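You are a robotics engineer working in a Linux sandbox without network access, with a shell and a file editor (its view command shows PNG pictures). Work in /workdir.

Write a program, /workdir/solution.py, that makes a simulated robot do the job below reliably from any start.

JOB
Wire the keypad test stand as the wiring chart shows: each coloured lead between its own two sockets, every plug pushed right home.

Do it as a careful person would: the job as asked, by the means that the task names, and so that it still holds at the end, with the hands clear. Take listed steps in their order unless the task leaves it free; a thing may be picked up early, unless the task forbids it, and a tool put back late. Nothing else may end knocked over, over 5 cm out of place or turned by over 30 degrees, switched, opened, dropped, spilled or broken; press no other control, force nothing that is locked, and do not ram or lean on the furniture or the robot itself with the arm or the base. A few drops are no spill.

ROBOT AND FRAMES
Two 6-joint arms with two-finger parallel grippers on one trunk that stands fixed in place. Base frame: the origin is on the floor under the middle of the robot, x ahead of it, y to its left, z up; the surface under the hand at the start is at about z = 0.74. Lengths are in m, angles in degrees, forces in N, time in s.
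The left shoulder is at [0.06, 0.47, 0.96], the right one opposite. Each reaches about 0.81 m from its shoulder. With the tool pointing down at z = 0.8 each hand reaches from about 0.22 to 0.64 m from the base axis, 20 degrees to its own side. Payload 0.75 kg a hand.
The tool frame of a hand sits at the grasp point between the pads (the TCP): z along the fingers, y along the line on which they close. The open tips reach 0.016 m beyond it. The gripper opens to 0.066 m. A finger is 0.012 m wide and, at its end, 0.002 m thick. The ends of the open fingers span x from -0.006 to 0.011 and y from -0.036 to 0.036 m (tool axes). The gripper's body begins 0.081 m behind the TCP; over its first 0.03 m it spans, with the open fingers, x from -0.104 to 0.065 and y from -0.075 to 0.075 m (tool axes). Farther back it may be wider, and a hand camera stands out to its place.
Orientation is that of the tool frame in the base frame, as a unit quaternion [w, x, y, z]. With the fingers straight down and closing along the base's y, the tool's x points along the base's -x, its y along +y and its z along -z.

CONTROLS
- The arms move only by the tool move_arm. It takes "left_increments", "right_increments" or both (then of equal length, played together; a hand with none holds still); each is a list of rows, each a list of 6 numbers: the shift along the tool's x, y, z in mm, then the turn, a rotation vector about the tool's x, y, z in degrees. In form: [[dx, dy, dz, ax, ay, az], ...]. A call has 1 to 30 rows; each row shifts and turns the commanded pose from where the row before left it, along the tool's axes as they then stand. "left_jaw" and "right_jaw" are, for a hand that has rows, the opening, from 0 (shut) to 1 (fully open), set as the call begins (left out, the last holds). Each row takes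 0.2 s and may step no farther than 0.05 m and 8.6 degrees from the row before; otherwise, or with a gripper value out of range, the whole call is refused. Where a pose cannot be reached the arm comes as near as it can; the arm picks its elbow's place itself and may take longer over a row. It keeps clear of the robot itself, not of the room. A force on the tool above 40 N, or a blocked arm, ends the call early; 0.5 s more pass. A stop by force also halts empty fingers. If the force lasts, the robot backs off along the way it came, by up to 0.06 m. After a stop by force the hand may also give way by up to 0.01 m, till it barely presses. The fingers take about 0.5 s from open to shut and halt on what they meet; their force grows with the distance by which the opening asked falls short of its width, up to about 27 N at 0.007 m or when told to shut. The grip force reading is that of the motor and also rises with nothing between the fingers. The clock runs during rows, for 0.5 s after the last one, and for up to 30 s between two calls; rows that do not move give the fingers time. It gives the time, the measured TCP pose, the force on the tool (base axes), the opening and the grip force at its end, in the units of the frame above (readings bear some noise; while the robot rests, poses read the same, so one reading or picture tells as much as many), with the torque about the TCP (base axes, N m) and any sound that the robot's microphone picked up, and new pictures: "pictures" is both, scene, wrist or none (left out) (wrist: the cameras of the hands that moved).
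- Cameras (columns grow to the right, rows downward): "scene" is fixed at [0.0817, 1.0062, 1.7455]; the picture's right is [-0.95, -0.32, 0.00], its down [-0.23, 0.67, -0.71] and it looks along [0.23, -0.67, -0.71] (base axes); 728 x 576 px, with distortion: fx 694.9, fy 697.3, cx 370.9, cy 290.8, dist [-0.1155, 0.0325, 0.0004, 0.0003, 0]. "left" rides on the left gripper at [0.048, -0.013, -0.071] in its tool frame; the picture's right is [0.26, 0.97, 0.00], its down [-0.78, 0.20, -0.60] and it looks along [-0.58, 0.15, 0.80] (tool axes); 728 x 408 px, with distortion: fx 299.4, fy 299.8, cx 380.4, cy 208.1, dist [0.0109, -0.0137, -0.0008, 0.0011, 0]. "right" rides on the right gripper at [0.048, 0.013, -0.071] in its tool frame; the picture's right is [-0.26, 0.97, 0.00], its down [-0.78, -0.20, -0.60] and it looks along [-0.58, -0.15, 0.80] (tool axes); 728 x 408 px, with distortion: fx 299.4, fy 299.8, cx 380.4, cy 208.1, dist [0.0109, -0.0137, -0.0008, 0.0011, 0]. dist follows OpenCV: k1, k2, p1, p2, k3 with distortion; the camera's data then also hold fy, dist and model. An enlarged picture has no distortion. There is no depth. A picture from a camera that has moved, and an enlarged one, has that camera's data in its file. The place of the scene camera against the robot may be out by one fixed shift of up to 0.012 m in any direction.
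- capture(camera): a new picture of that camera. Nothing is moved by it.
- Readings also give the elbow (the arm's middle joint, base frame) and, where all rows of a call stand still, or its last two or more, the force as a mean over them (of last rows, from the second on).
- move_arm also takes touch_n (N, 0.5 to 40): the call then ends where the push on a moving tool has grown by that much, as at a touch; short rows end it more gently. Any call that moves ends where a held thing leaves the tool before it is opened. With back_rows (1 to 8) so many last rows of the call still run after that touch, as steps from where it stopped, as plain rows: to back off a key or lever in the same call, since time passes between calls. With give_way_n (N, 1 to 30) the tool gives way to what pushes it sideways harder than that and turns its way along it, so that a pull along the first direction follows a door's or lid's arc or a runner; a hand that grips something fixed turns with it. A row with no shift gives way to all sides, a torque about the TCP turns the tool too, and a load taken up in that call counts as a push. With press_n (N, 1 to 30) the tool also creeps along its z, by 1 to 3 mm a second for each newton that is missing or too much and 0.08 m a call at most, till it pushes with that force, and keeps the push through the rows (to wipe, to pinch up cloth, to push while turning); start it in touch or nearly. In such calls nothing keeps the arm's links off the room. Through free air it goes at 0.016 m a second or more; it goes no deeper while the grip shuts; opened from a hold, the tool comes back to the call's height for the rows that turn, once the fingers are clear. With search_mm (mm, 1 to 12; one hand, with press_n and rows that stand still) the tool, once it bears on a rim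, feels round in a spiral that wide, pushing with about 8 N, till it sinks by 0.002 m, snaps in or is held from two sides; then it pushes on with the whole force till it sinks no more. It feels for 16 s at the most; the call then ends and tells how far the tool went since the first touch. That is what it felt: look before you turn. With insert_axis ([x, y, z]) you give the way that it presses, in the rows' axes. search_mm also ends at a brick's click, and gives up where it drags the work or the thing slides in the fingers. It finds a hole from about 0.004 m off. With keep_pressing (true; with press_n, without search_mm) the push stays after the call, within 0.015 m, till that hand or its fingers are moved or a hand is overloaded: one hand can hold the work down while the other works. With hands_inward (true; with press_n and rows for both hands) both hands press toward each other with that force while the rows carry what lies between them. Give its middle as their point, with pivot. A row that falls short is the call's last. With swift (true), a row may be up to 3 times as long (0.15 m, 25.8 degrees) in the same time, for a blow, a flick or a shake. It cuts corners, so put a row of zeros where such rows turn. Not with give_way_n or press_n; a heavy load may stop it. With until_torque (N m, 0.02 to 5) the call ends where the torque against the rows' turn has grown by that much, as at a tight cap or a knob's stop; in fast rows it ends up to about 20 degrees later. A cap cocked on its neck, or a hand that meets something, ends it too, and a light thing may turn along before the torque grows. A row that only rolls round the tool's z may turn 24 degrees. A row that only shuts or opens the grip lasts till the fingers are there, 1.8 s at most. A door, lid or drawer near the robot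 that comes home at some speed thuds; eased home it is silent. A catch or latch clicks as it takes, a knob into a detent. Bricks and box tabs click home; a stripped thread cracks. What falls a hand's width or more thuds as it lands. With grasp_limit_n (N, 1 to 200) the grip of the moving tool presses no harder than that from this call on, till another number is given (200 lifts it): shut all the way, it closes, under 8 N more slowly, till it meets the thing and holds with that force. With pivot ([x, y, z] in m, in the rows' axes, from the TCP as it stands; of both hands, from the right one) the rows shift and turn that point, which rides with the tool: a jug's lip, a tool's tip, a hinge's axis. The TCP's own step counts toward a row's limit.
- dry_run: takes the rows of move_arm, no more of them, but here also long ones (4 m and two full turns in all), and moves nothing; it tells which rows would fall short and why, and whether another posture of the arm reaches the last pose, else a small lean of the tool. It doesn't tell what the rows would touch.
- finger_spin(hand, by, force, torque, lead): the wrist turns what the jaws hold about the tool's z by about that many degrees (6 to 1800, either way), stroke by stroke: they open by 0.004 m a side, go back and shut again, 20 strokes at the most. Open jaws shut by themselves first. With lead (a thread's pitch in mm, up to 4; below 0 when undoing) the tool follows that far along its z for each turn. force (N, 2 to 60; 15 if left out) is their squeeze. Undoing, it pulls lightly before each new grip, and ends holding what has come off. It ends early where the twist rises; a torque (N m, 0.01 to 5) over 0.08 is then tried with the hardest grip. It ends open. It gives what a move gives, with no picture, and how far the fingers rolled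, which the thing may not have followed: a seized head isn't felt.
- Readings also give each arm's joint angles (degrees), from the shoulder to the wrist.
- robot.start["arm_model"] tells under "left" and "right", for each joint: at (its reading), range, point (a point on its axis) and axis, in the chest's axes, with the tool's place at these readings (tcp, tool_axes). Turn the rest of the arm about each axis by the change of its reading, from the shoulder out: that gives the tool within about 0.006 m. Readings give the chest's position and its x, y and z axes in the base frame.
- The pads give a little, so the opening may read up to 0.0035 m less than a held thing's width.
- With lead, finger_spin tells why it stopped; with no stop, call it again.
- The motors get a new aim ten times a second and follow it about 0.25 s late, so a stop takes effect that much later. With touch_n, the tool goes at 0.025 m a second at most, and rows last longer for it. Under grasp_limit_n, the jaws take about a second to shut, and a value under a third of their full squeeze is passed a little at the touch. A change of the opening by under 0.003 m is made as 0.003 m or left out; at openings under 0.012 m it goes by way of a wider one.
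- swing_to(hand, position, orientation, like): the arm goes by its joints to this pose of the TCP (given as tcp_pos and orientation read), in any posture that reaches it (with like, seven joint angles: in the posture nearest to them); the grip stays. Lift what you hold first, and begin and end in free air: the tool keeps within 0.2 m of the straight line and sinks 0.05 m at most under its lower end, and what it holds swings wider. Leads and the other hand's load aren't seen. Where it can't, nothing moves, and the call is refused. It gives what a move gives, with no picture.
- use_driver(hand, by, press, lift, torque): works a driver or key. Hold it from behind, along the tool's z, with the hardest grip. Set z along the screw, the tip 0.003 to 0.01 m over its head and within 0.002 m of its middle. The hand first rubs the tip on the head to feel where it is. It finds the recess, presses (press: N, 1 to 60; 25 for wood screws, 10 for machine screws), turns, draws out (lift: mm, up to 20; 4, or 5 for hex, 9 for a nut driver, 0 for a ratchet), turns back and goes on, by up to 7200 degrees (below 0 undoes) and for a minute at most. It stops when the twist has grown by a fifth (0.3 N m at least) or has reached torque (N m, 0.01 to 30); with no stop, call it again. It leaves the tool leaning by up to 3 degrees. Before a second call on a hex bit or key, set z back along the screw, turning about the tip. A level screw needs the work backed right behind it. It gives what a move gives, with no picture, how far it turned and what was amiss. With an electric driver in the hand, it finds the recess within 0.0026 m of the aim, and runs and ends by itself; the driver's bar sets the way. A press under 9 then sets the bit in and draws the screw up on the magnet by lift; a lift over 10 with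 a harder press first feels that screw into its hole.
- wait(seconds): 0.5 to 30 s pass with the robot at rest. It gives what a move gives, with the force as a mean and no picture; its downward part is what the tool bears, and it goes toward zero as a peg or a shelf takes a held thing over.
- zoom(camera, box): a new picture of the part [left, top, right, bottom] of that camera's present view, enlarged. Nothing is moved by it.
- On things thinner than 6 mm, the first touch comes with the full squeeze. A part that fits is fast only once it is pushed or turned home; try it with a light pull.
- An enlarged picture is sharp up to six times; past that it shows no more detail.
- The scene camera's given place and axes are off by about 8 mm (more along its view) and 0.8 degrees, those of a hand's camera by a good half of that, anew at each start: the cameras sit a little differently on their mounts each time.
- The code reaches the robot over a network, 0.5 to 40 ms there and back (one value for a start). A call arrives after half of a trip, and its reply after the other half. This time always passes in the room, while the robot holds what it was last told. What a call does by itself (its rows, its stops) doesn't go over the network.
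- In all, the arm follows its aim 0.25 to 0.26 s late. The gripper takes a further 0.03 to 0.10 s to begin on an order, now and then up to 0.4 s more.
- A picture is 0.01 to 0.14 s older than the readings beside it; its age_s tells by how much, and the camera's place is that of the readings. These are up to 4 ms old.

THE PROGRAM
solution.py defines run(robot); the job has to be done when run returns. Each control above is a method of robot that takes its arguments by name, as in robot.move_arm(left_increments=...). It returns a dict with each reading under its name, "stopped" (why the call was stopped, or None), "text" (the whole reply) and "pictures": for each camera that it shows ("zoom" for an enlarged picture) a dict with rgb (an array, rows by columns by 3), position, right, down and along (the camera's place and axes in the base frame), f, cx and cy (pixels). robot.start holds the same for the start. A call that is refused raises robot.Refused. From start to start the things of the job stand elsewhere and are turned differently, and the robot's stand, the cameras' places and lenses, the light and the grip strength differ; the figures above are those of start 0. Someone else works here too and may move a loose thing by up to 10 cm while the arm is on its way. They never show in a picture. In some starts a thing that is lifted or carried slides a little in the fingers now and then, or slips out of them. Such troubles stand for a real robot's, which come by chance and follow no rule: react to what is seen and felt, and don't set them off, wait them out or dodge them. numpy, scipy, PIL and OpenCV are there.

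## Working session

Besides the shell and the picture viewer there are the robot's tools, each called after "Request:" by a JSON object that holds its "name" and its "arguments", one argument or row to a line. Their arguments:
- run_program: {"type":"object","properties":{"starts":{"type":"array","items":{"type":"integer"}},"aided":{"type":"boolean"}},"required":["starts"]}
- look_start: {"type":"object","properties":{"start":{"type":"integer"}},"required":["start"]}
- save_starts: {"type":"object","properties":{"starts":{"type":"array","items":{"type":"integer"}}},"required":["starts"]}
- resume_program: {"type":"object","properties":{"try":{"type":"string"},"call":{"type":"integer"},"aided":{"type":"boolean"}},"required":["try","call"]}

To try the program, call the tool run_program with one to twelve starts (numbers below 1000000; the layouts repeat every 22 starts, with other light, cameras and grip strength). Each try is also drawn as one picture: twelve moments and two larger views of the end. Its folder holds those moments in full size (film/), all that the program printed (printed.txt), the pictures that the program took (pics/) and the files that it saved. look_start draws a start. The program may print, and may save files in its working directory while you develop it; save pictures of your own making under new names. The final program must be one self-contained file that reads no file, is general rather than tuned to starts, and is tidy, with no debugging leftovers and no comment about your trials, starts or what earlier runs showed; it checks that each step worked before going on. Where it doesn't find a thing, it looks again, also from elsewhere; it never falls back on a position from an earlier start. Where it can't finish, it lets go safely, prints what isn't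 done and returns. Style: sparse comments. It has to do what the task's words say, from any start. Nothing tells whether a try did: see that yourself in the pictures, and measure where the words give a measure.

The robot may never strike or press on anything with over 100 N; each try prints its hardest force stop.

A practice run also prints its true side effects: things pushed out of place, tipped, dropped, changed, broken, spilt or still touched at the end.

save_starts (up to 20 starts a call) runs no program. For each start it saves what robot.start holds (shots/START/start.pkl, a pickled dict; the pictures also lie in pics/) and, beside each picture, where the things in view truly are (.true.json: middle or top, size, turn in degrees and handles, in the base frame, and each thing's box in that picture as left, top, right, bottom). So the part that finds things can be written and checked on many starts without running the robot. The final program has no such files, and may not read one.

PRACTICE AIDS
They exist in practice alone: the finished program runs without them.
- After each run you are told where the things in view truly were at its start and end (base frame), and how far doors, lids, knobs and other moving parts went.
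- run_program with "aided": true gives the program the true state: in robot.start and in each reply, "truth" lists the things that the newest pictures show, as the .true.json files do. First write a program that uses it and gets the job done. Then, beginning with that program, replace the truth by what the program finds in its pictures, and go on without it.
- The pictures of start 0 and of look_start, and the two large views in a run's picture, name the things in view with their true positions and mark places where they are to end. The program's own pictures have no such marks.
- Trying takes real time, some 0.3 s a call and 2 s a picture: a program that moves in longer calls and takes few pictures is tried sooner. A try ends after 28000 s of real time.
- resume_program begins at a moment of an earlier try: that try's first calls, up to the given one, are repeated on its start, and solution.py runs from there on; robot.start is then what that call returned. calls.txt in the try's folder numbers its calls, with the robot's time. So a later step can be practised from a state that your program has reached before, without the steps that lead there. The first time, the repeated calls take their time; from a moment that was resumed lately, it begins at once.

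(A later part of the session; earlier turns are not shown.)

View /workdir/tmp/o.png

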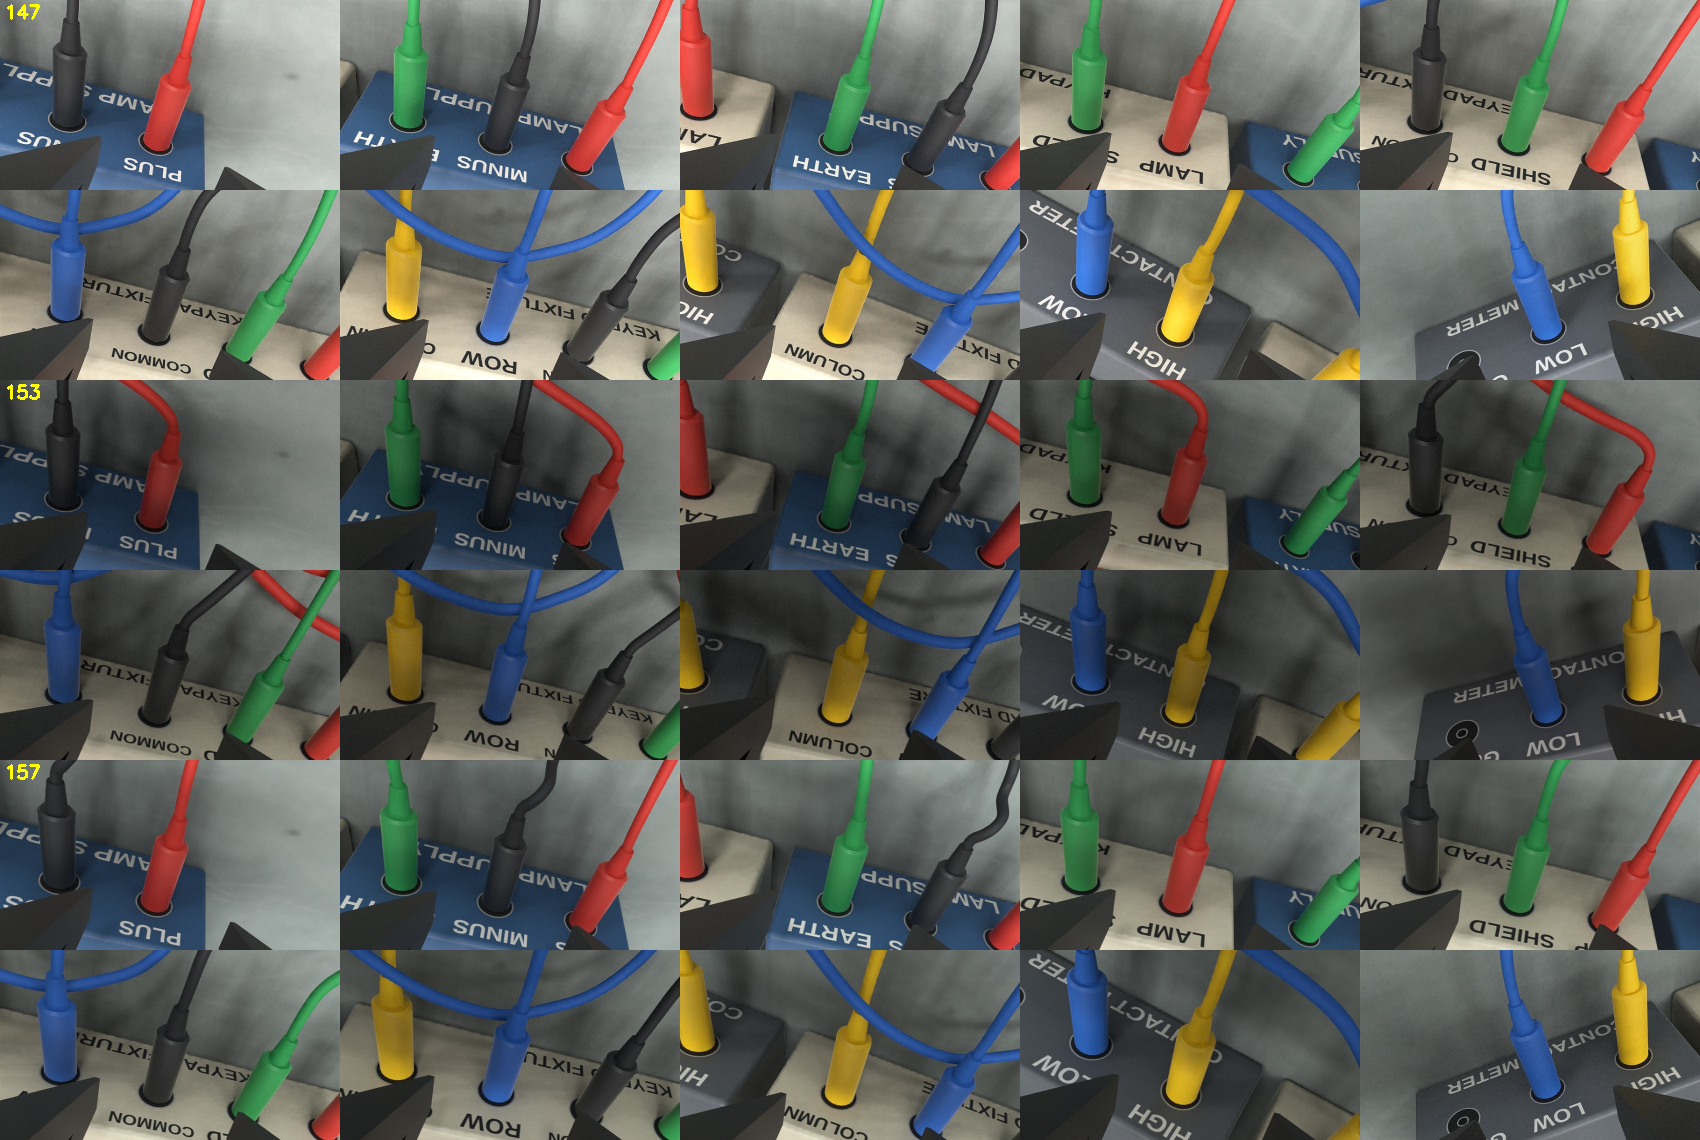

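View /workdir/runs/047_start147/film.png

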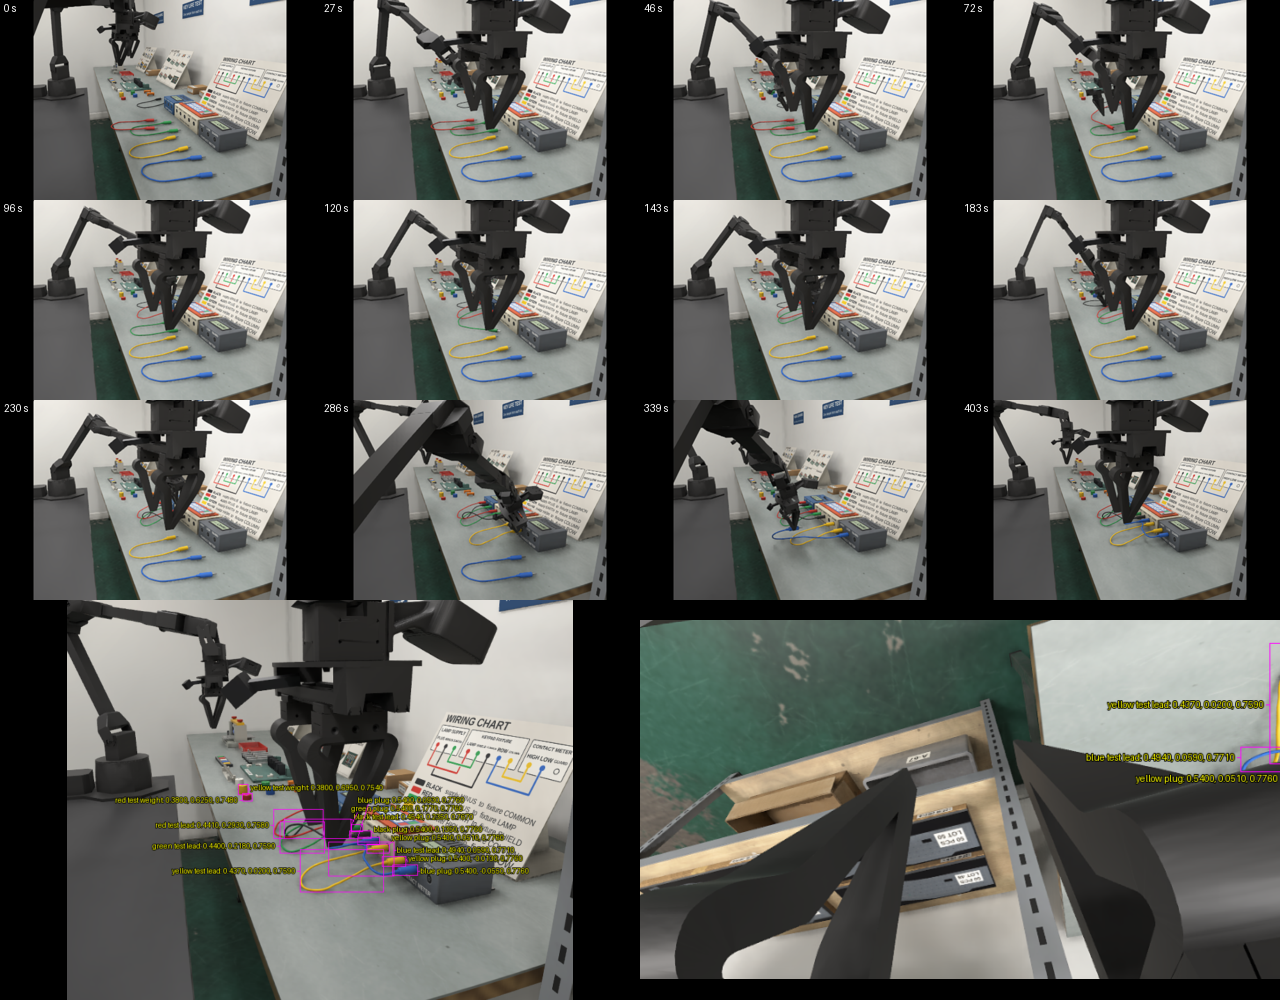

